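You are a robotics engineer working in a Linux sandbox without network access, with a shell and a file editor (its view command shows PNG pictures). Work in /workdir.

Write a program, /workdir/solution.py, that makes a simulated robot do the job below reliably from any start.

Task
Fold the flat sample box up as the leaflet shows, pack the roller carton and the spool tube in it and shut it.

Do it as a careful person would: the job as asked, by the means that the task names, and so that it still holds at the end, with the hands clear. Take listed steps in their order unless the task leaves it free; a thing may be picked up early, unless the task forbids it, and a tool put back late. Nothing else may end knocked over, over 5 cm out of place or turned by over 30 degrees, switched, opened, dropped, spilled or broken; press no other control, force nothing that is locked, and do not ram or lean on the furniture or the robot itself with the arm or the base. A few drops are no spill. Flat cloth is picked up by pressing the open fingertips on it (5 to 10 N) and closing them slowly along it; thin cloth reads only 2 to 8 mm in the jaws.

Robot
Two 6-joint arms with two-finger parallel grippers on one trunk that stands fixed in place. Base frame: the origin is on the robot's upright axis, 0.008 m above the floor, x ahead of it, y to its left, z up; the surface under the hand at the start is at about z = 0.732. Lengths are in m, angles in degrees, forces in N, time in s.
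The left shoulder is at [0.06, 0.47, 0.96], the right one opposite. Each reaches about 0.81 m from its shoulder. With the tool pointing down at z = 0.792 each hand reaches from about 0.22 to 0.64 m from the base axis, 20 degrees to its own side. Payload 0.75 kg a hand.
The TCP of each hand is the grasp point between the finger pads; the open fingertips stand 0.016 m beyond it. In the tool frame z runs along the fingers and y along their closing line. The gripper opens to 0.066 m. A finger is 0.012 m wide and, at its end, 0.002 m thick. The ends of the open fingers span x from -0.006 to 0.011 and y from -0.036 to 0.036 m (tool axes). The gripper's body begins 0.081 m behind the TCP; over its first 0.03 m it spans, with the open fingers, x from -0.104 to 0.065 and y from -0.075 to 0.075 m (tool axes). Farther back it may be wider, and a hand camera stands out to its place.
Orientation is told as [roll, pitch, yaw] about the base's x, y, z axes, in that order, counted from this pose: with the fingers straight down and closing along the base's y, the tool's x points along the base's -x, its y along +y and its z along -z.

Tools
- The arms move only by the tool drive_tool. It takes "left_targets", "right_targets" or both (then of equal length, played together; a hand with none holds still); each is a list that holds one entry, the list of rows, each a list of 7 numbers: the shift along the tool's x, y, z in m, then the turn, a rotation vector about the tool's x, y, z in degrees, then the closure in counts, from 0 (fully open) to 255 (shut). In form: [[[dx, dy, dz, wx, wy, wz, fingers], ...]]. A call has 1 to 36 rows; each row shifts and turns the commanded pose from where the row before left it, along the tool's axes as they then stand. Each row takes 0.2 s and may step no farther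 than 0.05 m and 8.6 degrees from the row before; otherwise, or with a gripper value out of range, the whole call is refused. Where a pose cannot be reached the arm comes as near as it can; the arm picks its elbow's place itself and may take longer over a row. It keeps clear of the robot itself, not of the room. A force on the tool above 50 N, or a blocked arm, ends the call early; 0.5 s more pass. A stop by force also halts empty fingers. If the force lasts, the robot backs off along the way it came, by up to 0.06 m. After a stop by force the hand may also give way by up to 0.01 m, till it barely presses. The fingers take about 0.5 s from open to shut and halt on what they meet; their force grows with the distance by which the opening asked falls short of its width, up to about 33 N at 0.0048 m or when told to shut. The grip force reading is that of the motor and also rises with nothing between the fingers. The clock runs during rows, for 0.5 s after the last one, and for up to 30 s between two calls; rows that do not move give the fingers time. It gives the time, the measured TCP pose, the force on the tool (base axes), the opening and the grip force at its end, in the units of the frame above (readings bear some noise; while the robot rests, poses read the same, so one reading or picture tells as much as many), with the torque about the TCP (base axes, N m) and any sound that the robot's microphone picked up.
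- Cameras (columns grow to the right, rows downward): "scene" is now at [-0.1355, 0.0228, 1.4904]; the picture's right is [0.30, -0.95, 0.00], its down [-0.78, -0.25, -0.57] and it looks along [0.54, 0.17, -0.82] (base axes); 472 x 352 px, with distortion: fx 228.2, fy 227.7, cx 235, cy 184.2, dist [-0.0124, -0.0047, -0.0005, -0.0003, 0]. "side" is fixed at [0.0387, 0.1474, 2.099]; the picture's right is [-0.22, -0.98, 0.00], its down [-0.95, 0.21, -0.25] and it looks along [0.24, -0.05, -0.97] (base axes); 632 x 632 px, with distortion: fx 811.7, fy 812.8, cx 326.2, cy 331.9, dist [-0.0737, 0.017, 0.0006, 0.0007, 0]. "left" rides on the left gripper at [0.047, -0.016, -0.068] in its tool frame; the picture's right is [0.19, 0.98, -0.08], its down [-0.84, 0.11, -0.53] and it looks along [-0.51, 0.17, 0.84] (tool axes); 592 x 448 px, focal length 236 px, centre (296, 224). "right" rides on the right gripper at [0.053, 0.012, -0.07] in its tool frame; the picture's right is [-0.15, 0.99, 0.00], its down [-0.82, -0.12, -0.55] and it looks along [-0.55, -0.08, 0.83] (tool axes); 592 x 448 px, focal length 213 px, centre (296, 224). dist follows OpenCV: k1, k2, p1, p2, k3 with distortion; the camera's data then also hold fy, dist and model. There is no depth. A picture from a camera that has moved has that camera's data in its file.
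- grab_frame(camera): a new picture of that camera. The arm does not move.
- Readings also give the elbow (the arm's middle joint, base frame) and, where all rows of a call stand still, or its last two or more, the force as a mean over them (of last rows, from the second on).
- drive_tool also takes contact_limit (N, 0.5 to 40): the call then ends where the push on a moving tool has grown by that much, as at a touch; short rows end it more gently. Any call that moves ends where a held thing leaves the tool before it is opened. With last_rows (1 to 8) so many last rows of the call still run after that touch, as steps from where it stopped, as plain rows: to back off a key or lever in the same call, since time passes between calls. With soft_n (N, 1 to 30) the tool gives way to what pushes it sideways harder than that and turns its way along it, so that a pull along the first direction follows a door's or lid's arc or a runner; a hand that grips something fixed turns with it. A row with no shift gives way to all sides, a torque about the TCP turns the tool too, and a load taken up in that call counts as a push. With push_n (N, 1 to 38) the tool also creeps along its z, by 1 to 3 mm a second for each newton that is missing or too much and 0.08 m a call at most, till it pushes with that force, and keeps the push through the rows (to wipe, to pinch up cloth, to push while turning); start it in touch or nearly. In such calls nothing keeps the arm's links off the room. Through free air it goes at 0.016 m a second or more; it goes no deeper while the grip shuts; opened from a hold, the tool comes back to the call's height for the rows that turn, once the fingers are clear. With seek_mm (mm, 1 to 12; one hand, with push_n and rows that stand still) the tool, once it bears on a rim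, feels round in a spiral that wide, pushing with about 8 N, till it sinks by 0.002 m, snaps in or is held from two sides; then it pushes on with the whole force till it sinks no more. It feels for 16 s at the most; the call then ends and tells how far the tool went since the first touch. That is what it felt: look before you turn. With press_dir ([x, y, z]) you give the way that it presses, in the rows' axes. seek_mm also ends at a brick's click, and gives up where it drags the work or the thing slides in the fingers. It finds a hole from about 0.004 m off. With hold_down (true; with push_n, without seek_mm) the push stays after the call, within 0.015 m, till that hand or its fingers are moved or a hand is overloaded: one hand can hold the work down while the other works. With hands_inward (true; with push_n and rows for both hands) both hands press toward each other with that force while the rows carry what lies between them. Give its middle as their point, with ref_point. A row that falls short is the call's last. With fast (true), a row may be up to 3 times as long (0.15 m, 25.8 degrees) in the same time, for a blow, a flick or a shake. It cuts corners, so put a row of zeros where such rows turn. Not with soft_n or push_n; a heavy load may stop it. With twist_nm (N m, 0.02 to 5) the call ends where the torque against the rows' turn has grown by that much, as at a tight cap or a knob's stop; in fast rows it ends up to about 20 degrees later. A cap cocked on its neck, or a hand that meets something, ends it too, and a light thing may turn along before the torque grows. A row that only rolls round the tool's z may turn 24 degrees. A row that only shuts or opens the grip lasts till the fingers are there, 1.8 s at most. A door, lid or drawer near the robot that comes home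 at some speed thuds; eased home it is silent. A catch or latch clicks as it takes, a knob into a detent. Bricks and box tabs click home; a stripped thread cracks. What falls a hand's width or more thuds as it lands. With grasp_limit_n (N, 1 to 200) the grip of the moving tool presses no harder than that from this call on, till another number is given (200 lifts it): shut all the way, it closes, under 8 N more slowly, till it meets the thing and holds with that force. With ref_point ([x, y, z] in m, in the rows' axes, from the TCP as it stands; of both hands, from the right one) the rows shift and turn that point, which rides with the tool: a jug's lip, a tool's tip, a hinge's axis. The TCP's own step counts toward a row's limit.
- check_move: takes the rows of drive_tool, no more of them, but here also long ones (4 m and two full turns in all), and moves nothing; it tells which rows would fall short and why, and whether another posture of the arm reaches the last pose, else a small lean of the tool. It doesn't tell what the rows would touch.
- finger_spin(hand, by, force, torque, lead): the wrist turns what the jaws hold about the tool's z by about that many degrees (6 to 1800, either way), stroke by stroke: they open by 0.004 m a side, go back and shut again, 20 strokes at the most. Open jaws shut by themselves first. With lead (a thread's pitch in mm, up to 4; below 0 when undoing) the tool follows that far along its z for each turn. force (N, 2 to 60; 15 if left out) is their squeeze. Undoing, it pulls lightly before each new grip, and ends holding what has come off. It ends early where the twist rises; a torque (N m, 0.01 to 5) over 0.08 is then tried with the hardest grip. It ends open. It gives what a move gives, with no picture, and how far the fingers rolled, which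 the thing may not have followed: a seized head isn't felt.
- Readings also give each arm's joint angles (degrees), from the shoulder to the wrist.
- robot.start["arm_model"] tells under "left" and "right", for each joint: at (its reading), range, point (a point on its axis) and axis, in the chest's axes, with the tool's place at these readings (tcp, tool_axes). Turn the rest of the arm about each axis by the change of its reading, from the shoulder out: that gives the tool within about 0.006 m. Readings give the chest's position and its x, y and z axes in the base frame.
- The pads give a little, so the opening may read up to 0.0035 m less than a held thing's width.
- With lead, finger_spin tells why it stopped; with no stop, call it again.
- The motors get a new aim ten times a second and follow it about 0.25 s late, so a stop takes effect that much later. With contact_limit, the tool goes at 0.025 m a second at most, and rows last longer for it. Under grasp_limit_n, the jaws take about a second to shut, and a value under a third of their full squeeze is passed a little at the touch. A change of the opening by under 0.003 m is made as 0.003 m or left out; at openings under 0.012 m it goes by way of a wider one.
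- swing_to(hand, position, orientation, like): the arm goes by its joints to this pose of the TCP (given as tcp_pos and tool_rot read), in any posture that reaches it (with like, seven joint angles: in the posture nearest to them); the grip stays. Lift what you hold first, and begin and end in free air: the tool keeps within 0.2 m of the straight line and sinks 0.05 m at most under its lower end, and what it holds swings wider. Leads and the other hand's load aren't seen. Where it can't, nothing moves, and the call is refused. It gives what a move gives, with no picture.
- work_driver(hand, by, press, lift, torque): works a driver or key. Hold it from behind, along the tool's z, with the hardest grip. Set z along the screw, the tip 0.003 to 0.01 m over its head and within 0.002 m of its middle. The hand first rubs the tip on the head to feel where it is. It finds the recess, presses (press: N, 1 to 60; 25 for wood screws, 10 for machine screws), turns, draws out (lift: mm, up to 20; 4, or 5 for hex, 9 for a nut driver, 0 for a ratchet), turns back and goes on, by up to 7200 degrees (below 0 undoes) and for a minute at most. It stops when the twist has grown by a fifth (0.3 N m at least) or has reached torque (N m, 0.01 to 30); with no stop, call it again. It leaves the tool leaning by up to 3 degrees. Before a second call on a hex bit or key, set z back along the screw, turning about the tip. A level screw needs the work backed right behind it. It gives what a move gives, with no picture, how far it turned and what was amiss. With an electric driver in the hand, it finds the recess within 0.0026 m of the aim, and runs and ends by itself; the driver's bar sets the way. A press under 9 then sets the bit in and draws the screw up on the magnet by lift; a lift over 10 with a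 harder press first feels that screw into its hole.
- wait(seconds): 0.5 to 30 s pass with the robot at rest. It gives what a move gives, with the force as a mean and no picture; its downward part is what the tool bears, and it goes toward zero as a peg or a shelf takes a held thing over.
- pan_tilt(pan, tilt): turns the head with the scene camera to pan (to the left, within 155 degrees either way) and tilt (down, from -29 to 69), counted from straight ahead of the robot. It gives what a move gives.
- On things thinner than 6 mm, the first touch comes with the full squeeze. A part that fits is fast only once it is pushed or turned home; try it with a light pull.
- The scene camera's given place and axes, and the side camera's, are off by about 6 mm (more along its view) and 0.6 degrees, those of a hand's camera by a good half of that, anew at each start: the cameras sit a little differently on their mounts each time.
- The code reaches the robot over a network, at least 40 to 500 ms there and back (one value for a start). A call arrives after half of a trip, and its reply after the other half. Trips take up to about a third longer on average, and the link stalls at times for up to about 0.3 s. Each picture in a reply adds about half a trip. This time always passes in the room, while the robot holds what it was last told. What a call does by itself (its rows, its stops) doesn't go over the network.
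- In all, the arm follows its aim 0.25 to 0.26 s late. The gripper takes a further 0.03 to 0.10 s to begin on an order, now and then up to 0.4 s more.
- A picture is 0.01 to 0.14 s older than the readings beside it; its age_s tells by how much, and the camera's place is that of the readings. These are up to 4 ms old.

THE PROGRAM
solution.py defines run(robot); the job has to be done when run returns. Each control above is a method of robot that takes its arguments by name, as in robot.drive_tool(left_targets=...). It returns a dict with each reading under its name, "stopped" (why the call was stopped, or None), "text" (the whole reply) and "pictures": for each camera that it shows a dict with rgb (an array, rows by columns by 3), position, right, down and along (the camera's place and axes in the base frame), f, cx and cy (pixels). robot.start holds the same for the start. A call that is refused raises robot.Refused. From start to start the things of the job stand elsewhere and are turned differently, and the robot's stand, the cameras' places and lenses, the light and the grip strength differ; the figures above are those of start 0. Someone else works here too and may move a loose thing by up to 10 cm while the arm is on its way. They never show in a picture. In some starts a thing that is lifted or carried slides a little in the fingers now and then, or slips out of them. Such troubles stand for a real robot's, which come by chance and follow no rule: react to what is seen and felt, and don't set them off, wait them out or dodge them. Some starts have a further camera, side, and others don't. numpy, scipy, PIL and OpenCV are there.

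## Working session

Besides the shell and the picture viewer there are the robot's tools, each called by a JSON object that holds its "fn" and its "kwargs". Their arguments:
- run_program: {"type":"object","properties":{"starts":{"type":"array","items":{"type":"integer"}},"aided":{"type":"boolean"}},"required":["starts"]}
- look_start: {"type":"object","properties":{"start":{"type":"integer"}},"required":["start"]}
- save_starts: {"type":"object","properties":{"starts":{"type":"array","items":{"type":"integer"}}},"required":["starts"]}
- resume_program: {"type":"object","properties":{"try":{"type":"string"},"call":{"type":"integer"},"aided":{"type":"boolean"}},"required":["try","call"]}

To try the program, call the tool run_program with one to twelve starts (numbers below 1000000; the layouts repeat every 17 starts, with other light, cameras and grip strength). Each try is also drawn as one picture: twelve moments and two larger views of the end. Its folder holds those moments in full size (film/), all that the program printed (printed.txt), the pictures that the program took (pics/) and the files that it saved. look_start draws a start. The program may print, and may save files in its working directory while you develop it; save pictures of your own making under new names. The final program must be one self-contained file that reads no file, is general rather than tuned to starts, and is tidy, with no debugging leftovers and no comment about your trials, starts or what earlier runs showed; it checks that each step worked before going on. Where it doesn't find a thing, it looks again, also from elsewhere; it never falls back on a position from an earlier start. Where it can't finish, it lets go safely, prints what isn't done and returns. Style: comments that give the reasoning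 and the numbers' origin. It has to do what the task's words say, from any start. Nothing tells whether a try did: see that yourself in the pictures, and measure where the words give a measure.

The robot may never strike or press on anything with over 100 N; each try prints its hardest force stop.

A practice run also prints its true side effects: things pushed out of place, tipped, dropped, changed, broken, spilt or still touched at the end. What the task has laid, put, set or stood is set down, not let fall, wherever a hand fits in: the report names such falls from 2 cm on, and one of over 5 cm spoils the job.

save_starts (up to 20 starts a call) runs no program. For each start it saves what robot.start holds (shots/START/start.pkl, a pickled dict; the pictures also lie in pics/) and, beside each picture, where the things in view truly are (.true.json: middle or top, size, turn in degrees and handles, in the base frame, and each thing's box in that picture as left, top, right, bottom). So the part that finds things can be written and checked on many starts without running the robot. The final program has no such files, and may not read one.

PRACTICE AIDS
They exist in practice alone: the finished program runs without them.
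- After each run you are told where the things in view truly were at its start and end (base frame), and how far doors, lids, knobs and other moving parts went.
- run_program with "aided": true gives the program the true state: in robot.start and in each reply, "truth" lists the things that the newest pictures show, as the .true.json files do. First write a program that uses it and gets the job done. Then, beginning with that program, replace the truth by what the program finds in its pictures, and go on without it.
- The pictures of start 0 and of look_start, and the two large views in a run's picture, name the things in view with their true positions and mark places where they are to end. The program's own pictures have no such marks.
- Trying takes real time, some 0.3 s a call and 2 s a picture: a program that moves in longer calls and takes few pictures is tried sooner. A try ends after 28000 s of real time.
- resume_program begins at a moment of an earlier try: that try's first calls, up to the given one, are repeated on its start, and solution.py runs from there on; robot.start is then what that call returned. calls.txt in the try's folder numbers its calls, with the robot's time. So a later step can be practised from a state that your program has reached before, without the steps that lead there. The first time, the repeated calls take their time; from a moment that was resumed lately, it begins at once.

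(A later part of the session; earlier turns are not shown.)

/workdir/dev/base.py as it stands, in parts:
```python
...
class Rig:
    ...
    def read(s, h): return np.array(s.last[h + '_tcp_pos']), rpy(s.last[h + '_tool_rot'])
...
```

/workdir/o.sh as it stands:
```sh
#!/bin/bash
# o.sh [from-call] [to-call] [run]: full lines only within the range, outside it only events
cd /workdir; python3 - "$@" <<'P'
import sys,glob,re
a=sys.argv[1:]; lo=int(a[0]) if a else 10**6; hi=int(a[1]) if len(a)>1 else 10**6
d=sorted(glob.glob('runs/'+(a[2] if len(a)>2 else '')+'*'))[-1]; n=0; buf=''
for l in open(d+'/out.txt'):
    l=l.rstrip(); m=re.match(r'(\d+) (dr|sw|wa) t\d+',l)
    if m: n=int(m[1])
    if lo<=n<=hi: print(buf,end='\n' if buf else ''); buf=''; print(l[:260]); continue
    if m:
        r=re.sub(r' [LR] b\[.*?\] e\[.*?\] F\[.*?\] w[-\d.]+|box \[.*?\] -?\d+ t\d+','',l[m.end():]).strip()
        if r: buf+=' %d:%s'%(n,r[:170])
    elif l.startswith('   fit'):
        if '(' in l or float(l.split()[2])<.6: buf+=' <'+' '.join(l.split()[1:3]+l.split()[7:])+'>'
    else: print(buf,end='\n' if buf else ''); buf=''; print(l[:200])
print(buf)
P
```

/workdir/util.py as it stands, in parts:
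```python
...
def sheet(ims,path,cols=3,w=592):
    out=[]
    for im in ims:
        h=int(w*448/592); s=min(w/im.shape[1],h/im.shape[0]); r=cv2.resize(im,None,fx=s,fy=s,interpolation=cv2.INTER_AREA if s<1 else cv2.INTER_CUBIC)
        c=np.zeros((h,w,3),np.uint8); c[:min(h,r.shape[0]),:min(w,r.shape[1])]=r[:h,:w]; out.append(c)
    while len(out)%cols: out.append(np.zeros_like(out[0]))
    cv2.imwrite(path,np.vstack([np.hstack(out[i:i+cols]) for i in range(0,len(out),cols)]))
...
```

```bash
cd /workdir && ./o.sh 19 130 035_start0 | head -120
```

```text
STEP 0 find the things on the bench
  item 16 spool scene True 0.89 1.04 [-1.4 -1.3] 1
  item 17 rolle scene True 0.72 1.02 [-0.1 -2.7] 9
CHECKPOINT 1 035_start0 18 t30
STEP 1 clear the room that the blank needs
19 wa t31
CHECKPOINT 2 035_start0 19 t31
STEP 2 fold up the first side
20 dr t34 R b[32.0 -128.2 219.3] e[3.3 -1.6 0.0] F[-0.7 -3.5 -1.0] w66.0
   fit scene 0.90 [2.1 -2.0 3.7] 0.6
   fit right 0.78 [2.5 -2.5 3.4] 0.6
23 dr t38 R b[5.8 -113.8 144.0] e[-0.6 0.2 0.8] F[1.0 4.7 -0.6] w66.0
   fit scene 0.89 [2.6 -2.5 3.4] 0.6
   fit right 0.92 [2.7 -3.0 2.3] 0.5
26 dr t41 R b[-10.5 -90.2 110.4] e[-1.1 -0.1 1.0] F[-0.2 -3.2 0.7] w66.0
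   fit scene 0.87 [2.7 -3.1 2.3] 0.5
   fit right 0.89 [2.1 -3.6 2.4] 0.5
29 dr t47 R b[70.6 -149.2 59.9] e[-0.2 -0.7 1.0] F[0.6 0.7 1.0] w66.0
   fit scene 0.89 [2.3 -3.7 2.4] 0.5
   fit right 0.89 [1.4 -3.5 2.8] 0.3
32 dr t55 R b[-37.2 -83.1 114.8] e[-0.4 -0.3 0.2] F[-0.4 0.6 -1.7] w66.0
   fit scene 0.87 [1.3 -3.5 2.8] 0.3
   fit right 0.83 [1.4 -3.5 2.6] 0.3
35 dr t61 R b[0.4 -380.8 243.0] e[0.5 -0.7 -0.4] F[0.7 2.6 0.5] w66.0
36 dr t65 L b[-25.1 47.8 108.0] e[0.6 -1.5 -0.5] F[-3.0 1.9 0.7] w66.0
   fit scene 0.91 [1.4 -3.6 2.7] 0.3
   fit left 0.96 [1.9 -3.7 2.5] 0.3
39 dr t73 L b[-69.1 119.2 59.3] e[2.1 0.0 0.7] F[1.1 -0.2 0.9] w66.0
   fit scene 0.89 [1.9 -3.8 2.5] 0.3
   fit left 0.87 [1.8 -4.2 2.2] 0.3
42 dr t82 L b[-31.5 23.8 116.5] e[1.3 -1.6 0.4] F[1.1 -0.2 1.0] w66.0
43 dr t83 L b[-31.4 23.7 116.3] e[1.4 -1.7 0.2] F[-0.0 -0.2 1.5] w66.0
   fit scene 0.93 [1.8 -4.3 2.2] 0.3
   fit left 0.90 [2.0 -4.3 2.1] 0.3
  plan lever up the side+ left 46 ('side+',) 1 -50 0 |  0s
46 dr t87 L b[106.4 47.3 18.1] e[-1.3 0.7 0.3] F[-6.0 3.0 0.8] w66.0
   fit left 0.87 [1.7 -3.6 2.2] 0.3
48 dr t90 L b[106.7 47.3 -0.2] e[-0.9 0.7 0.0] F[-5.5 2.5 22.9] w64.9
49 dr t96 L b[80.6 50.2 1.5] e[-12.3 3.6 -18.8] F[0.7 -0.8 4.2] w0.0 box [328 60 734] -20 t0
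50 dr t97 L b[97.3 48.1 29.2] e[-0.3 1.5 -1.0] F[-0.6 0.3 -2.4] w65.6 box [325 61 734] -19 t0
51 dr t99 L b[62.7 45.9 65.6] e[1.1 -0.7 0.6] F[3.2 -2.4 -2.4] w65.6
52 dr t103 L b[-62.1 6.7 209.3] e[0.4 0.4 -0.5] F[-0.4 -0.1 -2.5] w65.6
   fit left 0.87 [2.3 -3.3 2.2] 0.0
   fit scene 0.97 [1.9 -3.4 2.2] -0.1
  plan lever up the side+ left 46 ('side+',) 1 -25 0 |  0s
55 dr t108 L b[108.3 23.7 18.9] e[0.7 2.1 0.9] F[-5.3 3.0 0.8] w65.6
   fit left 0.95 [1.6 -2.7 2.2] -0.1
57 dr t111 L b[106.9 23.7 -0.3] e[-0.7 2.1 -0.1] F[-4.8 3.2 21.3] w64.1
58 dr t117 L b[81.9 25.4 1.9] e[-11.0 3.8 -18.5] F[0.4 -0.7 4.6] w0.0 box [321 62 734] -18 t0
59 dr t118 L b[97.7 21.9 27.5] e[0.1 0.3 -2.7] F[-0.6 0.3 -3.1] w66.0 box [318 64 734] -18 t0
60 dr t120 L b[63.4 21.2 65.0] e[1.7 -0.4 0.0] F[1.4 -2.6 -3.0] w66.0
61 dr t124 L b[-61.1 7.1 209.1] e[0.9 -1.4 -0.7] F[0.6 -0.7 -1.5] w66.0
   fit left 0.87 [1.9 -4.6 2.3] 0.3
   fit scene 0.96 [1.7 -4.6 2.3] 0.3
  plan lever up the side+ left 46 ('side+',) 1 -25 0 |  0s
64 dr t129 L b[107.5 22.8 19.3] e[-0.2 1.2 1.6] F[-5.9 3.8 0.9] w66.0
   fit left 0.96 [1.3 -4.2 2.3] 0.2
66 dr t132 L b[108.9 22.5 -0.5] e[1.2 0.9 -0.3] F[0.2 0.2 18.1] w65.4
67 dr t138 L b[80.6 24.9 1.7] e[-12.3 3.3 -18.7] F[0.4 -0.8 4.8] w0.0 box [314 65 734] -17 t0
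68 dr t139 L b[97.3 22.6 28.3] e[-0.3 1.0 -1.9] F[-0.5 -0.4 -2.3] w65.9 box [311 66 734] -16 t0
69 dr t141 L b[62.0 20.6 64.3] e[0.3 -1.0 -0.7] F[3.1 -1.6 -3.0] w65.9
70 dr t146 L b[-62.1 9.7 208.6] e[-0.6 -0.8 -1.3] F[0.3 -0.3 -2.1] w65.9
   fit left 0.84 [1.4 -4.3 2.3] -0.4
   fit scene 0.97 [1.3 -4.4 2.3] -0.5
  plan lever up the side+ left 46 ('side+',) 1 -25 0 |  0s
73 dr t150 L b[106.5 23.4 19.0] e[-1.1 1.8 1.4] F[-5.4 3.5 1.1] w65.9
   fit left 0.95 [1.1 -4.0 2.3] -0.5
75 dr t153 L b[107.8 22.4 -0.2] e[0.1 0.8 0.0] F[-3.6 1.6 18.2] w65.4
76 dr t159 L b[81.3 26.9 1.4] e[-11.6 5.3 -19.0] F[-0.3 -0.1 5.5] w0.0 box [306 67 734] -16 t0
77 dr t160 L b[96.3 21.3 29.4] e[-1.3 -0.3 -0.8] F[-0.3 -0.5 -2.8] w66.0 box [301 69 734] -15 t0
78 dr t162 L b[61.8 21.0 65.8] e[0.1 -0.6 0.9] F[2.8 -3.2 -2.4] w66.0
79 dr t167 L b[-60.5 13.0 210.1] e[0.4 0.8 0.1] F[0.5 -0.6 -2.0] w66.0
   fit left 0.84 [1.8 -4.1 2.4] 0.1
   fit scene 0.95 [1.5 -4.1 2.4] 0.1
  plan lever up the side+ left 46 ('side+',) 1 0 0 |  0s
82 dr t172 L b[105.8 -1.7 18.4] e[-1.8 1.7 0.3] F[-5.3 3.8 0.5] w66.0
   fit left 0.99 [1.2 -3.9 2.4] 0.1
84 dr t174 L b[107.2 -1.6 0.1] e[-0.5 1.8 0.3] F[-5.5 4.1 19.6] w65.0
85 dr t180 L b[79.6 0.5 2.6] e[-13.3 3.9 -17.8] F[-0.7 -0.9 7.0] w0.8 box [297 70 734] -14 t0
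86 dr t181 L b[96.0 -2.1 28.6] e[-1.6 1.3 -1.7] F[0.8 -0.2 -2.3] w65.5
87 dr t184 L b[61.4 -3.1 65.8] e[-0.3 0.3 0.8] F[2.9 -1.9 -2.5] w65.5
88 dr t188 L b[-62.0 15.1 208.8] e[-1.9 0.7 -1.3] F[2.0 -2.7 -0.4] w65.5
   fit left 0.82 [1.3 -3.4 2.4] 0.2
   fit scene 0.94 [1.2 -3.5 2.4] 0.2
  plan lever up the side+ left 46 ('side+',) 1 0 0 |  0s
91 dr t193 L b[106.7 -3.8 19.6] e[-0.9 -0.4 0.7] F[-4.8 3.8 0.5] w65.5
   fit left 0.98 [0.9 -3.5 2.5] 0.1
93 dr t195 L b[109.3 -4.9 -0.5] e[1.6 -1.5 -0.3] F[-3.2 1.0 14.9] w65.3
94 dr t201 L b[79.5 1.0 1.1] e[-13.4 4.4 -19.3] F[0.4 -0.8 3.8] w0.0 box [288 74 734] -12 t0
95 dr t202 L b[97.3 -1.5 29.5] e[-0.4 1.9 -0.7] F[-0.4 0.3 -2.0] w65.9 box [283 76 734] -12 t0
96 dr t205 L b[62.3 -1.8 65.0] e[0.7 1.6 0.0] F[2.5 -3.2 -2.7] w65.9
97 dr t209 L b[-60.2 14.6 209.0] e[-0.7 -1.1 -1.2] F[1.8 -3.5 -0.5] w65.9
   fit left 0.80 [0.8 -3.6 2.5] -0.0
   fit scene 0.99 [0.5 -3.4 2.5] -0.1
  plan lever up the side+ left 46 ('side+',) 1 0 0 |  0s
100 dr t214 L b[108.2 -3.2 19.7] e[0.6 0.2 -0.2] F[-4.4 3.7 1.0] w65.9
   fit left 0.98 [0.4 -3.3 2.5] -0.2
102 dr t216 L b[110.8 -4.1 -0.2] e[3.1 -0.7 0.0] F[-0.6 -0.2 15.5] w65.5
103 dr t222 L b[80.1 3.9 1.4] e[-12.8 7.3 -18.9] F[1.2 -1.8 2.8] w0.0 box [275 78 734] -11 t0
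104 dr t223 L b[96.5 -3.3 28.4] e[-1.2 0.1 -1.8] F[-0.2 0.8 -2.7] w65.5 box [272 79 734] -11 t0
105 dr t225 L b[61.9 -3.9 65.1] e[0.2 -0.5 0.2] F[2.4 -2.7 -3.4] w65.5
106 dr t231 L b[-58.8 18.2 211.9] e[-0.5 0.0 1.6] F[0.6 -0.5 1.6] w65.5
   fit left 0.65 [0.3 -3.7 2.6] 0.5 side+=20(2)
   fit scene 0.90 [-0.6 -3.4 2.6] 0.5 side+=6(2)
  plan lever up the side+ left 46 ('side+',) 1 0 0 |  0s
109 dr t236 L b[108.6 -2.6 24.5] e[1.0 0.8 1.4] F[-4.0 3.7 0.7] w65.5
   fit left 0.98 [-0.1 -3.4 2.6] 0.5
111 dr t238 L b[110.0 -4.3 -0.1] e[2.3 -0.9 0.1] F[-2.2 1.8 15.0] w65.4
112 dr t244 L b[93.8 0.2 18.2] e[0.9 3.6 -2.1] F[3.0 -1.5 16.2] w44.5 box [263 81 734] -9 t0 side+=49
113 dr t245 L b[97.4 -2.6 30.8] e[-0.2 0.8 0.5] F[1.3 -1.4 -2.8] w65.8  side+=22
114 dr t247 L b[61.8 -3.1 65.3] e[0.2 0.3 0.4] F[2.3 -2.9 -2.6] w65.8
115 dr t253 L b[-58.4 18.7 210.9] e[-1.4 -1.8 0.5] F[0.4 -0.3 1.6] w65.8
   fit left 0.79 [2.8 -4.9 2.6] -0.5
   fit scene 0.92 [1.4 -3.7 2.5] -0.6
MISHAP 117 a side does not stay up @ first_side>raise_side
118 dr t256 L b[-71.0 33.7 273.7] e[1.4 0.9 -1.3] F[0.3 0.1 -2.5] w65.8
119 sw t257 L b[-72.5 35.6 283.7] e[-0.1 2.8 8.7] F[0.2 0.2 -2.4] w65.8
120 sw t260 L b[-40.1 379.6 240.5] e[32.3 346.8 -54.4] F[2.8 0.1 0.7] w65.8
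121 dr t263 L b[-5.1 41.5 209.9] e[-1.8 1.1 -0.6] F[-2.3 2.2 -0.8] w65.8
   fit left 0.78 [0.1 -4.4 2.5] -0.2
```

```bash
cd /workdir && ./o.sh 186 203 035_start0 | tail -42; ./o.sh 114 131 035_start3 | tail -40
```

```text
  plan lever up the side+ left 46 ('side+',) 1 0 0 |  0s
  plan lever up the side+ left 46 ('side+',) 1 0 0 |  0s
 <left 0.65 side+=20(2)> <scene 0.90 side+=6(2)>
  plan lever up the side+ left 46 ('side+',) 1 0 0 |  0s
 112:side+=49 113:side+=22
MISHAP 117 a side does not stay up @ first_side>raise_side
  plan lever up the side+ left 40 ('side+',) 1 0 0 |  0s
 154:side+=66 155:side+=33
  plan take a side left 0.6 side+ -1 40 -10 | deck=7 1s
 163:side+=74 164:side+=130 166:side+=91 167:side+=87 168:side+=76
CHECKPOINT 3 035_start0 172 t374
STEP 3 fold up the second side
  plan take a side right 1 side+ -1 0 -20 |  0s
186 dr t415 R b[92.1 -3.4 68.1] e[0.7 -0.3 1.1] F[-3.0 -4.1 0.7] w33.0
   fit right 0.97 [0.6 -3.7 2.2] -0.5
188 dr t417 R b[90.4 -5.3 10.4] e[-1.5 -2.1 -1.2] F[-2.8 -2.8 1.7] w33.0
189 dr t419 R b[88.1 -3.9 13.4] e[1.6 -0.7 -1.4] F[4.8 5.2 -2.2] w1.8  side+=89
190 dr t422 R b[168.4 -65.7 14.9] e[0.8 -0.1 0.1] F[-4.6 -4.2 1.0] w1.8 box [398 -43 736] 0 t1
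191 dr t425 R b[85.7 -20.4 61.6] e[-0.8 -0.1 -0.2] F[4.5 3.5 -1.2] w39.8 box [398 -43 734] 0 t0 side+=76
192 dr t429 R b[2.0 -71.9 211.2] e[-0.3 -1.2 -0.9] F[4.4 3.5 0.0] w63.8
   fit right 0.87 [-0.5 -4.0 2.1] -0.5
   fit scene 0.92 [-0.3 -3.8 1.8] -0.6
  plan lever up the side- right 46 ('side-',) 1 -50 0 |  0s
195 dr t434 R b[-108.4 -46.2 18.8] e[-0.7 0.4 1.6] F[0.5 0.8 1.9] w63.8
   fit right 0.86 [-0.1 -3.3 1.8] -0.5
197 dr t436 R b[-108.6 -46.5 -0.4] e[-0.9 0.1 -0.2] F[-2.4 -1.0 15.4] w63.7
198 dr t443 R b[-98.4 -46.4 19.2] e[-5.5 0.2 -1.1] F[-7.6 -4.2 22.6] w48.6  side-=53
199 dr t444 R b[-98.7 -48.6 28.3] e[-1.0 -2.0 -2.0] F[4.7 4.4 -3.7] w66.0 box [405 -48 737] -2 t1 side-=24
200 dr t446 R b[-62.7 -47.8 64.2] e[-1.0 -1.2 -0.8] F[-5.1 -4.3 1.2] w66.0 box [441 -47 779] -2 t5
201 dr t452 R b[3.9 -52.0 210.9] e[0.2 -0.5 -1.0] F[-3.4 -3.2 -1.6] w66.0 box [449 -177 1001] -89 t53
   fit right 0.15 [-53.4 -46.2 -266.2] 117.2 side-=31(24)
   fit scene 0.16 [-53.1 -45.5 -266.2] 117.0 side-=40(24)
 <right 0.08 side+=40(76) side-=35(24)> <scene 0.12 side+=40(76) side-=44(24)> <right 0.18 side-=8(24)> <scene 0.04 side-=8(24)>
MISHAP 209 the box cannot be made out @ second_side>raise_side>lever>inspect
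 212:back=3 lid=6 213:back=0 lid=1 <right 0.31 side+=42(76)> <scene 0.02 side+=42(76)> <right 0.14 side+=43(76)> <scene 0.03 side+=43(76)> <right 0.04 side+=45(76)> <scene 0.02 side+=45(76)>
MISHAP 221 the box cannot be made out @ inspect
 224:back=3 lid=7 225:back=0 lid=1 <right 0.11 side+=45(76) side-=41(24)> <scene 0.03 side+=45(76) side-=40(24)> <right 0.12 side+=45(76) side-=41(24)> <scene 0.03 side+=45(76) side-=40(24)> <right 0.09 side+=71(76) side-=15(24)> <scene 0.07 side+=71(76) side-=14(24)>
MISHAP 233 the box cannot be made out @ inspect
EXC ^^^^^^^^^
SystemError: mishap


  plan lever up the side+ right 46 ('side+',) -1 0 0 |  0s
 74:side+=47 75:side+=22
  plan lever up the side+ right 46 ('side+',) -1 0 0 | bench=15 0s
 83:side+=71 84:side+=36 <right 0.80 side+=42(35)> <scene 0.89 side+=42(35)>
  plan take a side right 0.6 side+ 1 -40 10 |  1s
 92:side+=73 93:side+=130 95:side+=92 96:side+=89 97:side+=77
CHECKPOINT 3 035_start3 101 t213
STEP 3 fold up the second side
  plan take a side left 1 side+ -1 0 20 |  0s
115 dr t245 L b[93.3 -2.4 70.8] e[2.3 0.8 1.3] F[-2.4 4.7 0.5] w31.9
   fit left 0.88 [2.2 1.6 -0.3] 0.5
117 dr t247 L b[93.0 -2.2 14.0] e[1.4 1.0 -0.1] F[0.3 -1.1 1.4] w31.9
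118 dr t248 L b[88.4 -1.8 15.0] e[1.9 1.4 -2.2] F[4.2 -6.3 -0.1] w1.7  side+=89
119 dr t251 L b[159.8 50.6 17.2] e[1.4 -1.2 0.1] F[-4.3 5.1 -0.2] w1.7 box [397 19 753] 0 t1
120 dr t253 L b[86.1 14.5 62.5] e[-0.4 0.6 -1.7] F[4.7 -4.0 -2.2] w39.7 box [397 19 751] 0 t0 side+=77
121 dr t257 L b[4.6 29.1 208.3] e[1.0 1.6 -2.0] F[4.2 -4.7 0.2] w63.8
   fit left 0.80 [2.0 2.2 -0.2] 0.6
   fit scene 0.92 [2.0 2.3 -0.3] 0.7
  plan lever up the side- left 46 ('side-',) -1 50 0 |  0s
124 dr t262 L b[-107.7 45.9 18.7] e[-0.0 -0.7 1.2] F[-0.4 -0.1 1.3] w63.8
   fit left 0.84 [1.6 2.3 -0.3] 0.4
126 dr t264 L b[-108.1 46.7 -0.9] e[-0.5 0.1 -0.7] F[1.0 -0.9 15.6] w63.5
127 dr t270 L b[-97.0 46.3 19.9] e[-4.1 -0.3 -0.4] F[-6.8 5.5 22.2] w51.3  side-=57
128 dr t271 L b[-97.4 46.0 27.7] e[0.2 -0.6 -2.5] F[4.9 -4.5 -3.2] w65.7 box [401 21 757] 2 t3 side-=27
129 dr t274 L b[-61.5 47.8 65.4] e[0.2 1.2 0.5] F[-5.6 4.4 0.3] w65.7 box [435 24 805] 2 t11
130 dr t279 L b[3.4 46.2 210.6] e[0.3 -0.7 0.2] F[-3.3 3.1 -1.6] w65.9 box [449 145 1014] 88 t53 lid=8
   fit left 0.01 [-17.7 70.3 -263.2] -138.0 lid=-0(8) side-=69(27)
   fit scene 0.01 [-17.7 68.8 -263.3] -138.2 lid=-0(8) side-=68(27)
 <left 0.00 lid=-0(8) side+=15(75) side-=71(27)> <scene 0.02 lid=-0(8) side+=15(75) side-=71(27)> <left 0.05 lid=-0(8) side+=45(75) side-=54(27)> <scene 0.03 lid=-0(8) side+=45(75) side-=57(27)>
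MISHAP 138 the box cannot be made out @ second_side>raise_side>lever>inspect
 142:back=-8 lid=5 <left 0.01 back=0(-8) lid=-0(5) side+=19(75) side-=66(27)> <scene 0.02 back=0(-8) lid=-0(5) side+=19(75) side-=66(27)> <left 0.04 back=0(-8) lid=-0(5) side+=25(75) side-=63(27)> <scene 0.09 back=0(-8) lid=-0(5) side+=25(75) side-=80(27)> 148:back=-3 lid=8 <left 0.06 lid=-0(8) side+=41(75)> <scene 0.03 lid=-0(8) side+=42(75)>
MISHAP 150 the box cannot be made out @ inspect
 154:back=-7 lid=5 <left 0.01 back=0(-7) lid=-0(5) side+=32(75) side-=53(27)> <scene 0.05 back=0(-7) lid=-0(5) side+=32(75) side-=54(27)> <left 0.01 back=0(-7) lid=-0(5) side+=18(75) side-=67(27)> <scene 0.01 back=0(-7) lid=-0(5) side+=18(75) side-=67(27)> 160:back=-3 lid=8 <left 0.02 lid=-0(8) side+=45(75) side-=62(27)> <scene 0.03 lid=-0(8) side+=45(75) side-=66(27)>
MISHAP 162 the box cannot be made out @ inspect
 166:back=-7 lid=5 <left 0.05 back=0(-7) lid=-0(5) side+=22(75) side-=39(27)> <scene 0.02 back=0(-7) lid=-0(5) side+=22(75) side-=39(27)> <left 0.04 back=0(-7) lid=-0(5) side+=33(75) side-=65(27)> <scene 0.02 back=0(-7) lid=-0(5) side+=33(75) side-=66(27)> 172:back=-3 <left 0.06 lid=-0(7) side+=41(75)> <scene 0.03 lid=-0(7) side+=43(75)>
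MISHAP 174 the box cannot be made out @ inspect
EXC ^^^^^^^^^
SystemError: mishap
```

```bash
cd /workdir && ls runs/035_start3/pics | sed -n 60,80p; ls runs/035_start3 | head -100 | tr '\n' ' '; python3 - <<'P'
import pickle,cv2,numpy as np
from util import sheet
ims=[]
for d,c in (('035_start3',131),('035_start0',202)):
    L=pickle.load(open('runs/%s/log.pkl'%d,'rb'))
    for e in L:
        if e[0] in (c,c+1):
            for k,p in e[3]['pictures'].items():
                im=np.array(p['rgb'])[...,::-1]; im=np.clip(255*(im/255)**.7,0,255).astype(np.uint8)
                if k!='scene': im=im[::-1,::-1]
                ims.append(cv2.resize(im,(592,448)))
sheet(ims,'v/a.png',2,592)
P
```

```text
075_left.png
076_scene.json
076_scene.png
078_left.json
078_left.png
079_scene.json
079_scene.png
083_left.json
083_left.png
084_scene.json
084_scene.png
088_right.json
088_right.png
095_right.json
095_right.png
096_scene.json
096_scene.png
098_right.json
098_right.png
105_right.json
105_right.png
calls.txt film film.png log.pkl o005_scene.jpg o007_left.jpg o008_scene.jpg o010_left.jpg o011_scene.jpg o013_left.jpg o014_scene.jpg o016_scene.jpg o017_scene.jpg o020_left.jpg o022_left.jpg o030_scene.jpg o032_left.jpg o034_left.jpg o042_scene.jpg o045_right.jpg o046_scene.jpg o048_right.jpg o049_scene.jpg o051_right.jpg o052_scene.jpg o054_right.jpg o055_scene.jpg o057_right.jpg o058_scene.jpg o061_left.jpg o062_scene.jpg o064_left.jpg o065_scene.jpg o068_left.jpg o069_scene.jpg o072_right.jpg o078_right.jpg o079_scene.jpg o081_right.jpg o087_right.jpg o088_scene.jpg o090_right.jpg o099_right.jpg o100_scene.jpg o103_right.jpg o104_scene.jpg o106_right.jpg o107_scene.jpg o110_left.jpg o111_scene.jpg o113_left.jpg o114_scene.jpg o116_left.jpg o122_left.jpg o123_scene.jpg o125_left.jpg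 o131_left.jpg o132_scene.jpg o134_left.jpg o135_scene.jpg o137_left.jpg o138_scene.jpg o143_left.jpg o144_scene.jpg o146_left.jpg o147_scene.jpg o149_left.jpg o150_scene.jpg o155_left.jpg o156_scene.jpg o158_left.jpg o159_scene.jpg o161_left.jpg o162_scene.jpg o167_left.jpg o168_scene.jpg o170_left.jpg o171_scene.jpg o173_left.jpg o174_scene.jpg out.txt pics printed.txt solution.py 
```

View /workdir/v/a.png

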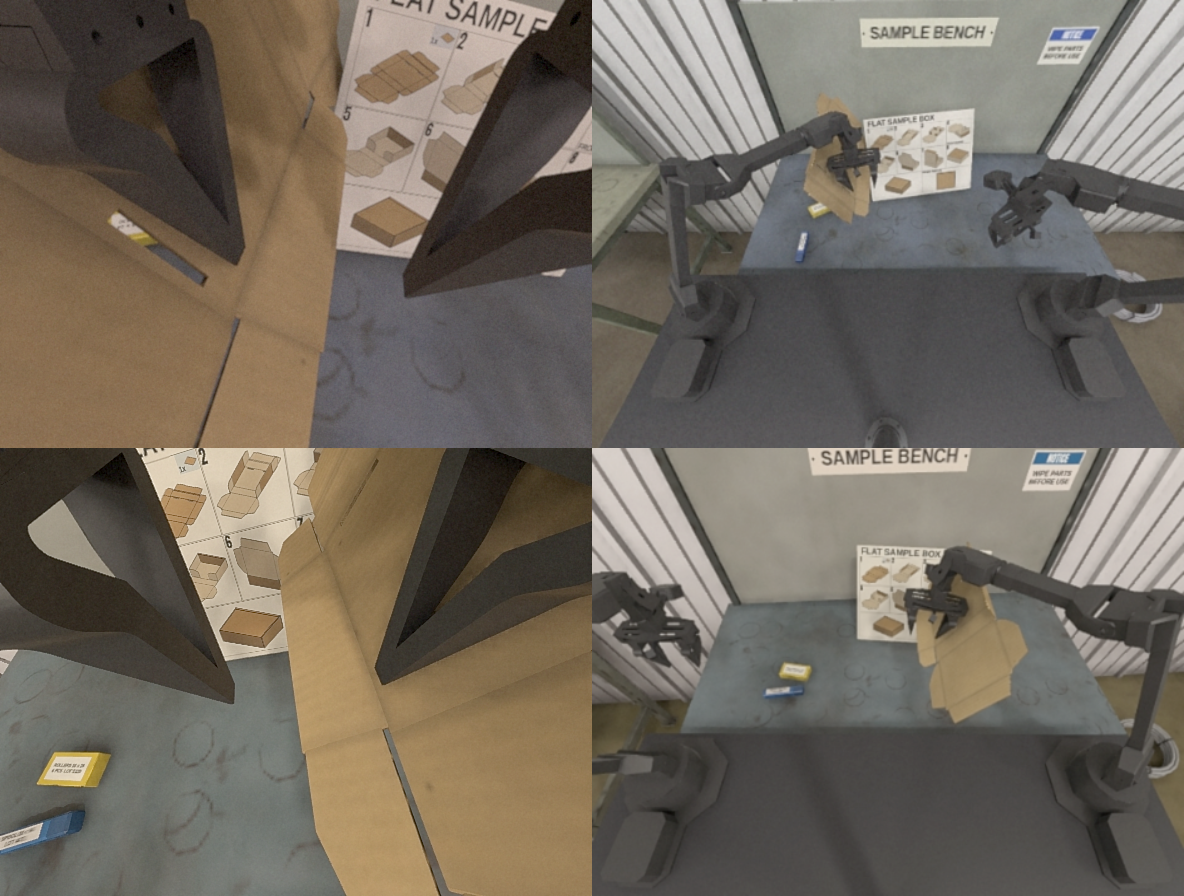

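```bash
cd /workdir && python3 - <<'P'
import glob,re
for d in sorted(glob.glob('runs/03[2-5]*')):
    try: L=open(d+'/out.txt').read().split('\n')
    except: continue
    for i,l in enumerate(L):
        if 'plan lever' in l:
            # find look fit after
            j=i+1
            while j<len(L) and not L[j].startswith('   fit'): j+=1
            k=[x for x in L[j:j+7] if re.match(r'\d+ dr',x)][:4]
            if len(k)<3: continue
            def g(x): 
                m=re.search(r'e(\[.*?\]) F(\[.*?\]) w([-\d.]+)(.*)',x); r=re.sub(r'box \[.*?\] -?\d+','',m[4]).strip()[:28]
                return '%s F%s w%s %s'%(m[1],m[2],m[3],r)
            print(d[5:].replace('_start','/'),k[0].split()[0],' '.join(l.split('|')[0].split()[4:]).replace("'",""),'|',re.search(r'F\[.*? ([-\d.]+)\]',k[0])[1],'|',g(k[1]),'|',re.sub(r'.*w[\d.]+','',k[2]).strip()[-24:])
P
```

```text
032/15 72 side+ left 46 1 -50 0 | 15.0 | [1.9 5.1 -2.3] F[2.2 -1.3 17.1] w44.5 t0 side+=46 | 15 -7 752] 4 t0 side+=20
032/15 90 side+ right 46 -1 0 10 | 16.6 | [2.9 -6.1 -2.9] F[0.2 -1.5 18.3] w40.2 t0 side+=70 | 08 -7 752] 3 t1 side+=35
032/15 120 side- right 46 1 -50 0 | 15.5 | [-3.4 0.4 -1.9] F[-4.3 -1.8 20.8] w46.4 t0 side-=50 | 399 2 751] 0 t0 side-=24
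032/15 138 side- right 46 1 -25 -10 | 19.1 | [-4.3 -3.1 -3.4] F[-5.0 -2.1 19.3] w38.6 t0 side-=73 | 6 -5 753] -1 t1 side-=38
032/15 223 inner left 40 -1 0 0 | 16.1 | [3.5 0.8 -0.9] F[-1.5 5.0 19.8] w49.9 t0 inner=29 top=18 | 51] -1 t0 inner=10 top=5
032/15 289 flap right 46 -1 0 0 | 17.4 | [1.3 -2.3 -3.1] F[-1.3 -5.2 21.3] w44.9 t0 flap=64 | 394 -4 752] 1 t0 flap=33
033/14 75 side+ left 46 1 -50 0 | 17.8 | [1.9 4.6 -1.8] F[2.1 -1.4 17.3] w44.4 t0 side+=48 | 09 -2 736] 3 t0 side+=23
033/14 93 side+ right 46 -1 25 10 | 17.0 | [0.0 -5.3 -3.3] F[0.4 -0.5 16.9] w39.4 t0 side+=71 | 05 -3 738] 1 t1 side+=36
033/14 123 side- right 40 1 -50 0 | 18.1 | [-3.5 1.5 -1.2] F[-3.0 -0.2 17.6] w47.5 side-=45 | 401 1 736] 0 t0 side-=21
033/14 141 side- right 46 -1 -25 -10 | 20.3 | [-3.9 2.7 -2.1] F[-4.9 -2.2 21.5] w41.1 t0 side-=72 | 99 -3 736] 1 t0 side-=38
033/14 239 inner left 40 -1 0 0 | 20.3 | [1.7 0.6 -0.1] F[-0.9 4.6 19.1] w51.0 t0 inner=25 top=21 | inner=8 top=6
033/14 304 flap right 46 -1 0 0 | 14.2 | [-2.9 -1.5 -5.9] F[-0.3 -3.5 16.7] w36.3 t0 flap=48 | 384 17 738] 0 t1 flap=29
035/0 48 side+ left 46 (side+,) 1 -50 0 | 22.9 | [-12.3 3.6 -18.8] F[0.7 -0.8 4.2] w0.0 t0 | box [325 61 734] -19 t0
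035/0 57 side+ left 46 (side+,) 1 -25 0 | 21.3 | [-11.0 3.8 -18.5] F[0.4 -0.7 4.6] w0.0 t0 | box [318 64 734] -18 t0
035/0 66 side+ left 46 (side+,) 1 -25 0 | 18.1 | [-12.3 3.3 -18.7] F[0.4 -0.8 4.8] w0.0 t0 | box [311 66 734] -16 t0
035/0 75 side+ left 46 (side+,) 1 -25 0 | 18.2 | [-11.6 5.3 -19.0] F[-0.3 -0.1 5.5] w0.0 t0 | box [301 69 734] -15 t0
035/0 84 side+ left 46 (side+,) 1 0 0 | 19.6 | [-13.3 3.9 -17.8] F[-0.7 -0.9 7.0] w0.8 t0 | 
035/0 93 side+ left 46 (side+,) 1 0 0 | 14.9 | [-13.4 4.4 -19.3] F[0.4 -0.8 3.8] w0.0 t0 | box [283 76 734] -12 t0
035/0 102 side+ left 46 (side+,) 1 0 0 | 15.5 | [-12.8 7.3 -18.9] F[1.2 -1.8 2.8] w0.0 t0 | box [272 79 734] -11 t0
035/0 111 side+ left 46 (side+,) 1 0 0 | 15.0 | [0.9 3.6 -2.1] F[3.0 -1.5 16.2] w44.5 t0 side+=49 | side+=22
035/0 153 side+ left 40 (side+,) 1 0 0 | 18.9 | [1.5 4.0 -2.6] F[3.9 -2.3 14.3] w38.5 t0 side+=66 | side+=33
035/0 197 side- right 46 (side-,) 1 -50 0 | 15.4 | [-5.5 0.2 -1.1] F[-7.6 -4.2 22.6] w48.6 side-=53 |  -48 737] -2 t1 side-=24
035/2 73 side+ right 46 (side+,) -1 -25 0 | 12.9 | [-5.1 -9.6 -12.1] F[0.6 -2.0 1.4] w0.0 t0 | ox [254 -180 736] -39 t0
035/2 82 side+ right 46 (side+,) -1 -25 0 | 15.0 | [-3.8 -8.7 -11.9] F[0.6 -2.0 1.5] w0.0 t0 | ox [250 -172 739] -40 t1
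035/2 91 side+ right 46 (side+,) -1 -50 0 | 15.8 | [-4.2 -11.1 -13.7] F[1.0 -3.0 1.4] w0.0 t0 | ox [234 -152 740] -40 t1
035/2 100 side+ right 46 (side+,) -1 -50 0 | 17.7 | [-3.9 -12.2 -14.8] F[1.1 -2.8 1.5] w0.0 t0 | ox [224 -141 736] -41 t0
035/2 109 side+ right 46 (side+,) -1 -50 0 | 18.2 | [-3.9 -10.2 -13.8] F[1.4 -1.1 4.3] w0.0 side+=15 | ox [222 -134 736] -41 t0
035/2 118 side+ right 46 (side+,) -1 -25 -20 | 16.9 | [7.5 0.0 -3.3] F[5.4 0.6 17.0] w42.7 t0 side+=64 | 129 739] -42 t3 side+=31
035/2 173 side- left 40 (side-,) -1 50 0 | 17.9 | [-8.7 -0.0 -2.4] F[-7.6 5.8 21.2] w44.4 side-=42 | 11 14 736] 4 t0 side-=20
035/2 182 side- left 40 (side-,) -1 25 10 | 18.2 | [-7.2 2.4 -3.2] F[-7.5 5.2 19.5] w40.7 side-=63 | 20 11 736] 4 t0 side-=32
035/2 260 inner left 40 (top, inner) -1 0 0 | 17.0 | [0.4 3.8 -0.6] F[-4.1 10.7 23.5] w51.0 inner=40 top=11 | 736] 3 t0 inner=16 top=1
035/3 73 side+ right 46 (side+,) -1 0 0 | 15.7 | [-1.1 -3.0 -1.8] F[3.6 1.1 15.1] w44.3 t0 side+=47 | -126 754] 16 t1 side+=22
035/3 82 side+ right 46 (side+,) -1 0 0 | 19.6 | [-1.2 -3.5 -2.5] F[0.0 -0.7 16.9] w39.3 t0 side+=71 | -134 755] 16 t0 side+=36
035/3 126 side- left 46 (side-,) -1 50 0 | 15.6 | [-4.1 -0.3 -0.4] F[-6.8 5.5 22.2] w51.3 side-=57 | 01 21 757] 2 t3 side-=27
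035/5 61 side+ right 46 (side-,) 1 0 0 | 18.6 | [8.5 -8.1 -16.0] F[-0.3 1.2 2.4] w0.0 t0 | ox [336 -162 736] -61 t1
035/5 70 side+ right 46 (side-,) 1 0 0 | 15.7 | [8.7 -10.2 -16.2] F[-0.0 0.4 2.4] w0.0 t0 | ox [343 -173 735] -61 t0
035/5 79 side+ right 46 (side-,) 1 0 0 | 19.1 | [6.5 -9.3 -15.3] F[-0.6 1.2 2.2] w0.0 t0 | 
035/5 88 side+ right 46 (side-,) 1 0 0 | 16.4 | [8.6 -11.2 -16.1] F[-0.2 0.2 2.4] w0.4 t0 | 
035/5 97 side+ right 46 (side-,) 1 0 0 | 18.4 | [6.5 -9.7 -15.0] F[-0.6 1.4 2.8] w0.0 t0 side-=4 | ox [353 -194 736] -58 t0
035/5 106 side+ right 46 (side-,) 1 0 0 | 18.6 | [-5.5 -3.9 -2.7] F[-3.3 1.4 15.9] w44.9 t0 side-=52 | 204 737] -58 t1 side-=24
035/5 115 side- right 46 (side-,) 1 0 0 | 20.2 | [-4.6 -3.0 -3.2] F[-4.2 1.2 15.6] w38.0 t0 side-=74 | 214 737] -57 t1 side-=38
035/5 182 side+ right 46 (side+,) -1 0 0 | 17.1 | [-7.3 -11.1 -18.5] F[0.6 0.9 3.6] w0.0 t0 | box [323 -83 737] -24 t0
035/5 191 side+ right 46 (side+,) -1 0 0 | 18.1 | [-8.5 -10.8 -18.8] F[0.6 -1.5 4.2] w0.0 t0 be-=5 | box [308 -69 734] -24 t0
035/5 200 side+ right 46 (side+,) -1 0 0 | 15.2 | [6.8 -4.4 -2.4] F[4.5 -0.3 16.7] w44.9 t0 be-=11 side+=47 | be-=16 side+=21 side-=80
035/5 209 side+ right 46 (side+,) -1 0 0 | 15.4 | [5.6 -4.8 -3.3] F[3.1 -1.9 17.8] w39.3 t0 be-=18 side+=71 | -22 t1 side+=36 side-=83
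035/5 288 inner left 40 (top, inner) -1 0 0 | 16.4 | [-0.1 1.7 -0.3] F[-4.3 8.6 20.9] w52.1 inner=40 top=11 | inner=16 top=2
035/5 297 inner left 40 (top, inner) -1 0 0 | 16.6 | [-1.0 -0.2 -1.4] F[-3.0 6.4 19.9] w46.0 inner=68 | 55 -4 734] 0 t0 inner=33
035/7 60 side+ right 40 (side-,) -1 -50 0 | 17.9 | [-2.3 2.2 -2.3] F[-5.4 -1.9 17.9] w44.5 t0 side-=41 |  -95 737] -3 t0 side-=20
035/7 71 side- right 40 (side-,) -1 -25 -10 | 18.6 | [-3.9 0.8 -3.0] F[-5.2 -1.2 18.1] w40.7 t0 side-=62 |  -95 737] -3 t0 side-=32
035/7 145 side+ right 46 (side+,) -1 50 0 | 17.9 | [-10.0 -8.9 -18.2] F[0.9 0.5 7.6] w0.0 t0 side+=4 | box [350 -14 737] -2 t0
035/7 154 side+ right 46 (side+,) -1 50 0 | 18.6 | [-0.0 -5.2 -2.1] F[0.9 -0.8 18.9] w44.9 t0 side+=52 |  -13 740] -4 t0 side+=24
035/7 163 side+ right 46 (side+,) -1 0 10 | 18.6 | [2.1 -6.0 -2.7] F[-0.2 -2.1 18.2] w38.6 t0 side+=73 |  -16 739] -4 t1 side+=38
035/7 242 inner left 40 (top, inner) -1 0 0 | 12.7 | [1.0 3.1 -1.3] F[-2.5 7.3 20.6] w47.5 t0 inner=34 top=12 | 737] 1 t0 inner=12 top=2
035/7 303 flap right 46 (flap,) -1 0 0 | 12.3 | [-8.7 1.7 -10.9] F[-0.9 -3.2 7.8] w9.0 t0 flap=27 {'stopped': 'stop | 
035/7 334 flap right 46 (flap,) -1 0 0 | 10.1 | [-2.5 -3.8 -5.6] F[-0.8 -4.2 13.4] w35.1 t0 flap=65 | 93 -15 739] 0 t1 flap=40
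035/9 72 side+ right 46 (side-,) 1 -25 0 | 16.8 | [3.3 -6.5 -13.8] F[-2.6 -0.7 10.9] w10.5 t0 side-=20 {'stopped': 'sto | 
035/9 83 side- right 46 (side-,) 1 0 -10 | 17.1 | [-6.1 -0.6 -4.9] F[-3.9 -1.6 19.5] w40.5 t0 side-=68 | 136 747] -15 t2 side-=35
035/9 121 side+ right 46 (side+,) -1 50 0 | 18.0 | [-10.4 -6.1 -18.6] F[0.3 0.8 6.8] w0.0 t0 | box [382 -59 743] -8 t0
035/9 130 side+ right 46 (side+,) -1 25 0 | 15.9 | [-9.7 -5.8 -17.2] F[1.3 2.2 6.2] w0.5 t0 | box [375 -60 743] -10 t0
035/9 139 side+ right 46 (side+,) -1 25 0 | 15.3 | [-9.2 -6.4 -18.3] F[0.8 2.0 6.1] w0.0 t0 | box [371 -63 743] -12 t0
035/9 148 side+ right 46 (side+,) -1 25 0 | 16.7 | [-9.4 -5.4 -17.3] F[0.8 1.8 7.1] w0.8 t0 | box [366 -65 743] -13 t0
035/9 157 side+ right 46 (side+,) -1 0 0 | 17.6 | [-9.4 -6.5 -18.3] F[0.8 1.6 7.2] w0.0 t0 | box [364 -65 743] -14 t0
035/9 166 side+ right 46 (side+,) -1 0 0 | 18.5 | [-10.2 -4.7 -18.0] F[0.2 3.0 7.5] w0.0 t0 | box [358 -67 743] -16 t0
035/9 175 side+ right 46 (side+,) -1 0 0 | 17.9 | [-8.9 -6.3 -18.6] F[0.6 2.8 8.4] w0.0 t0 | box [349 -68 743] -17 t0
035/9 184 side+ right 46 (side+,) -1 0 0 | 17.8 | [-11.6 -5.3 -18.5] F[0.2 2.5 7.0] w0.0 t0 side+=3 | box [344 -69 743] -19 t0
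035/9 213 side+ right 46 (side+,) -1 0 0 | 17.2 | [-8.6 -10.4 -18.8] F[0.6 2.8 5.7] w0.0 t0 | box [332 -66 743] -20 t0
035/9 222 side+ right 46 (side+,) -1 0 0 | 19.0 | [2.4 -4.1 -1.7] F[3.0 2.4 17.1] w44.7 t0 side+=51 | -61 744] -21 t1 side+=23
035/9 231 side+ right 46 (side+,) -1 0 0 | 20.6 | [2.8 -4.1 -2.5] F[2.5 2.5 17.0] w38.7 t0 be-=3 side+=73 | side+=37
035/9 310 inner left 40 (top, inner) -1 0 0 | 15.9 | [0.6 0.6 -1.4] F[-1.7 5.7 19.1] w47.5 t0 inner=32 top=13 | 743] 1 t0 inner=12 top=2
035/9 378 flap right 46 (flap,) -1 0 0 | 13.4 | [-3.3 -4.8 -5.6] F[-1.6 -5.1 16.9] w36.5 t0 flap=49 | 03 -15 746] 4 t1 flap=29
```

```bash
cd /workdir && sed -n 1,215p src/b_vision.py
```

```text
# ---------------------------------------------------------------- pictures

class Picture:
    """One camera picture with its lens. The pose is the given one until it is corrected."""

    def __init__(self, camera, data):
        self.camera = camera
        self.rgb = cv2.GaussianBlur(data["rgb"].astype(np.float32), (0, 0), 0.8)
        self.size = np.array(self.rgb.shape[1::-1])
        self.focal = np.array([data["f"], data.get("fy", data["f"])])
        self.centre = np.array([data["cx"], data["cy"]]) - 0.5
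        self.dist = np.array(data.get("dist", np.zeros(5)), float)
        u, _, v = np.linalg.svd(np.array([data["right"], data["down"], data["along"]]).T)
        self.given = (np.array(data["position"], float), u @ v)
        self.eye, self.axes = self.given
        red, blue = self.rgb[..., 0], self.rgb[..., 2]
        self.warmth = (red - blue) / (red + blue + 12)     # hardly changed by shade
        self.light = np.log(self.rgb.sum(-1) + 20)

    def project(self, points):
        d = (points - self.eye) @ self.axes
        xy = d[..., :2] / np.maximum(d[..., 2:], 1e-3)
        if self.dist.any():
            k1, k2, p1, p2, k3 = self.dist
            x, y = xy[..., 0], xy[..., 1]
            r2 = np.minimum(x * x + y * y, 3.0)
            k = 1 + r2 * (k1 + r2 * (k2 + r2 * k3))
            xy = np.stack([x * k + 2 * p1 * x * y + p2 * (r2 + 2 * x * x),
                           y * k + p1 * (r2 + 2 * y * y) + 2 * p2 * x * y], -1)
        return xy * self.focal + self.centre

    def shows(self, points, margin=2):
        uv = self.project(points)
        ahead = (points - self.eye) @ self.axes[:, 2] > 0.015
        return ahead & (uv > margin).all(-1) & (uv < self.size - 1 - margin).all(-1)

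    def rays(self, uv):
        lens = np.array([[self.focal[0], 0, self.centre[0]], [0, self.focal[1], self.centre[1]], [0, 0, 1]])
        xy = cv2.undistortPoints(uv[:, None].astype(float), lens, self.dist)[:, 0]
        return np.c_[xy, np.ones(len(xy))] @ self.axes.T


def sample(image, uv):
    return map_coordinates(image, [uv[..., 1], uv[..., 0]], order=1, mode="nearest")


def card_hits(frames, eye, rays):
    """For each panel and ray, the multiple of the ray at which it meets the panel (or inf)."""
    hits = np.full((len(NAMES), len(rays)), np.inf)
    for number, name in enumerate(NAMES):
        R, t = frames[name]
        o, d = (eye - t) @ R, rays @ R
        k = -o[2] / np.where(abs(d[:, 2]) < 1e-9, 1e-9, d[:, 2])
        meets = (k > 0) & (panel_at(o[0] + k * d[:, 0], o[1] + k * d[:, 1]) == number)
        hits[number, meets] = k[meets]
    return hits


def solid_hits(solids, eye, rays):
    """The multiple of each ray at which it first enters one of the (planes, margin) solids."""
    first = np.full(len(rays), np.inf)
    for planes, margin in solids:
        gap = planes[:, :3] @ eye + planes[:, 3] - margin
        if gap.max() < 0:
            continue                   # a camera's own bracket
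        rate = rays @ planes[:, :3].T
        k = -gap / np.where(abs(rate) < 1e-12, 1e-12, rate)
        enter = np.where(rate < 0, k, 0).max(1)
        leave = np.where(rate >= 0, k, np.inf).min(1)
        first = np.where(enter < leave, np.minimum(first, enter), first)
    return first


DECK = solid(brick((-300, 170), (-600, 600), (790, 833)))     # seen in the head camera


# ---------------------------------------------------------------- the estimate

class Estimate:
    """One Kalman filter over all that the pictures can tell: the arms' errors, the cameras'
    mounts, the box's pose and its crease angles. The blank itself is the calibration target."""

    def __init__(self, start):
        # Spreads follow the robot's description: some degrees in the wrist, some mm in the rest.
        arm = np.r_[np.array([1, 1, 1, 2.5, 2.5, 2.5, 0.5, 0.7, 1.2, 1.2, 0.7]) * DEG,
                    [6 * MM] * 3, [0.5 * DEG] * 2]
        blocks = {"box": [0.02, 0.02, 0.012, 1e-4, 1e-4, 5 * DEG], "creases": [1e-4] * len(CREASES)}
        for hand in HANDS:
            blocks[hand + " arm"] = arm
            blocks[hand + " rest"] = self.REST
            blocks[hand] = [3 * MM, 3 * MM, 7 * MM] + [0.4 * DEG] * 3
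        for camera in ("scene", "side"):
            blocks[camera] = [6 * MM, 6 * MM, 12 * MM] + [0.7 * DEG] * 3
        ends = np.cumsum([len(b) for b in blocks.values()])
        self.at = {k: np.arange(e - len(b), e) for (k, b), e in zip(blocks.items(), ends)}
        self.at.update({c: self.at["creases"][i] for i, c in enumerate(CREASES)}, place=self.at["box"][[0, 1, 5]])
        self.x = np.zeros(ends[-1])
        self.x[self.at["box"][:3]] = 0.4, 0, 0.74      # somewhere ahead, at about the bench's told height
        self.P = np.diag(np.concatenate(list(blocks.values())) ** 2)
        self.card_warmth = {}
        self.joints, self.opening, self.mount = {}, {}, {}
        self.take_readings(start)
        for hand in HANDS:
            tip, R = forward(hand, self.joints[hand])[:2]
            eye, axes = Picture(hand, start["pictures"][hand]).given
            self.mount[hand] = ((eye - tip) @ R, R.T @ axes)

    # What the fitted arm model leaves unexplained at any one pose.
    REST = np.array([1.0 * MM] * 3 + [0.25 * DEG] * 3)

    def take_readings(self, reply):
        for hand in HANDS:
            R = Rotation.from_euler("xyz", reply[hand + "_tool_rot"], degrees=True).as_matrix() @ DOWN
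            self.move_arm(hand, inverse(hand, reply[hand + "_tcp_pos"] + TIP * R[:, 2], R))
            self.opening[hand] = reply[hand + "_gripper_width"]

    def move_arm(self, hand, q):
        """The unexplained rest belongs to a posture, so it fades as the joints turn."""
        keep = math.exp(-np.linalg.norm(wrap(q - self.joints.get(hand, q))) / (60 * DEG))
        i = self.at[hand + " rest"]
        self.x[i] *= keep
        self.P[i] *= keep
        self.P[:, i] *= keep
        self.P[i, i] += (1 - keep ** 2) * self.REST ** 2
        self.joints[hand] = q

    def hand_pose(self, hand, q=None, slopes=False):
        """Where the fingertips truly are at these joint readings."""
        q = self.joints[hand] if q is None else q
        a, rest = self.x[self.at[hand + " arm"]], self.x[self.at[hand + " rest"]]
        load = weight_torques(hand, q)
        true = q + a[:6] + np.r_[0, a[6:11]] * load
        tip, R = forward(hand, true)[:2]
        lean, arm = rot([a[14], a[15], 0]), tip - SHOULDER[hand]
        pose = (SHOULDER[hand] + lean @ arm + a[11:14] + rest[:3], rot(rest[3:]) @ lean @ R)
        if not slopes:
            return pose
        J, A = jacobian(hand, true), np.zeros((6, len(self.x)))
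        A[:, self.at[hand + " arm"]] = np.c_[J, (J * load)[:, 1:], np.eye(6)[:, :3],
                                             np.r_[np.cross(EX, arm), EX], np.r_[np.cross(EY, arm), EY]]
        A[:, self.at[hand + " rest"]] = np.eye(6)
        return (*pose, A)

    def joints_for(self, hand, tip, R, rounds=3):
        """The joint readings at which the fingertips truly have this pose."""
        aim, axes = np.array(tip, float), R
        for _ in range(rounds):
            p, Q = self.hand_pose(hand, inverse(hand, aim, axes))
            aim, axes = aim + np.clip(tip - p, -0.03, 0.03), R @ Q.T @ axes
        return inverse(hand, aim, axes)

    def place_camera(self, pic):
        """Corrects the picture's pose; returns that pose's slopes by the state."""
        A = np.zeros((6, len(self.x)))
        eye, axes = pic.given
        if pic.camera in HANDS:
            tip, R, A = self.hand_pose(pic.camera, slopes=True)
            offset, turn = self.mount[pic.camera]
            eye, axes = tip + R @ offset, R @ turn
            A[:3] += np.cross(A[3:].T, eye - tip).T
        i = self.at[pic.camera]
        pic.eye, pic.axes = eye + axes @ self.x[i[:3]], axes @ rot(self.x[i[3:]])
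        A[:3, i[:3]] = A[3:, i[3:]] = axes
        return A

    def box_pose(self):
        b = self.x[self.at["box"]]
        return b[:3], rot([b[3], b[4], 0]) @ rz(b[5])

    def angles(self):
        return dict(zip(CREASES, self.x[self.at["creases"]]))

    def angle(self, crease):
        return self.x[self.at[crease]] / DEG

    def doubt(self, crease):
        return math.sqrt(self.P[self.at[crease], self.at[crease]]) / DEG

    def frames(self):
        return folded(self.angles(), *self.box_pose())

    def reset(self, i, value, spread):
        self.x[i] = value
        self.P[i] = 0
        self.P[:, i] = 0
        self.P[i, i] = np.square(spread)

    def expect(self, crease, degrees, spread):
        self.reset(self.at[crease], degrees * DEG, spread * DEG)

    def loosen_box(self):
        """Any touch may have shifted the box a little, and creases creep once they are bent."""
        i, creases = self.at["place"], self.at["creases"]
        self.P[i, i] += np.square([2.5 * MM, 2.5 * MM, 1.2 * DEG])
        floor = np.where(self.x[creases] > 4 * DEG, 2.5 * DEG, 0.8 * DEG) ** 2
        self.P[creases, creases] = np.maximum(self.P[creases, creases], floor)

    def robot_solids(self, camera):
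        solids = [(DECK, 0.01)]
        for hand in HANDS:
            tip, R = self.hand_pose(hand)
            margin = 1.5 * MM if hand == camera else 6 * MM
            solids += [(solid(tip + part @ R.T), margin) for part in hand_parts(self.opening[hand])]
            points = forward(hand, self.joints[hand])[3]
            cube = brick(*[(-40, 40)] * 3)
            solids += [(solid(np.vstack([points[k] + cube, points[k + 1] + cube])), 0) for k in (1, 2)]
        return solids

    def outline(self, pic, frames, which):
        """The chosen edge samples as this camera sees them: place, way along and way out.
        Where the cut face is turned to the camera, the outline is the card's far rim."""
        R = np.array([frames[n][0] for n in NAMES])[EDGE_PANEL[which]]
        t = np.array([frames[n][1] for n in NAMES])[EDGE_PANEL[which]]
```

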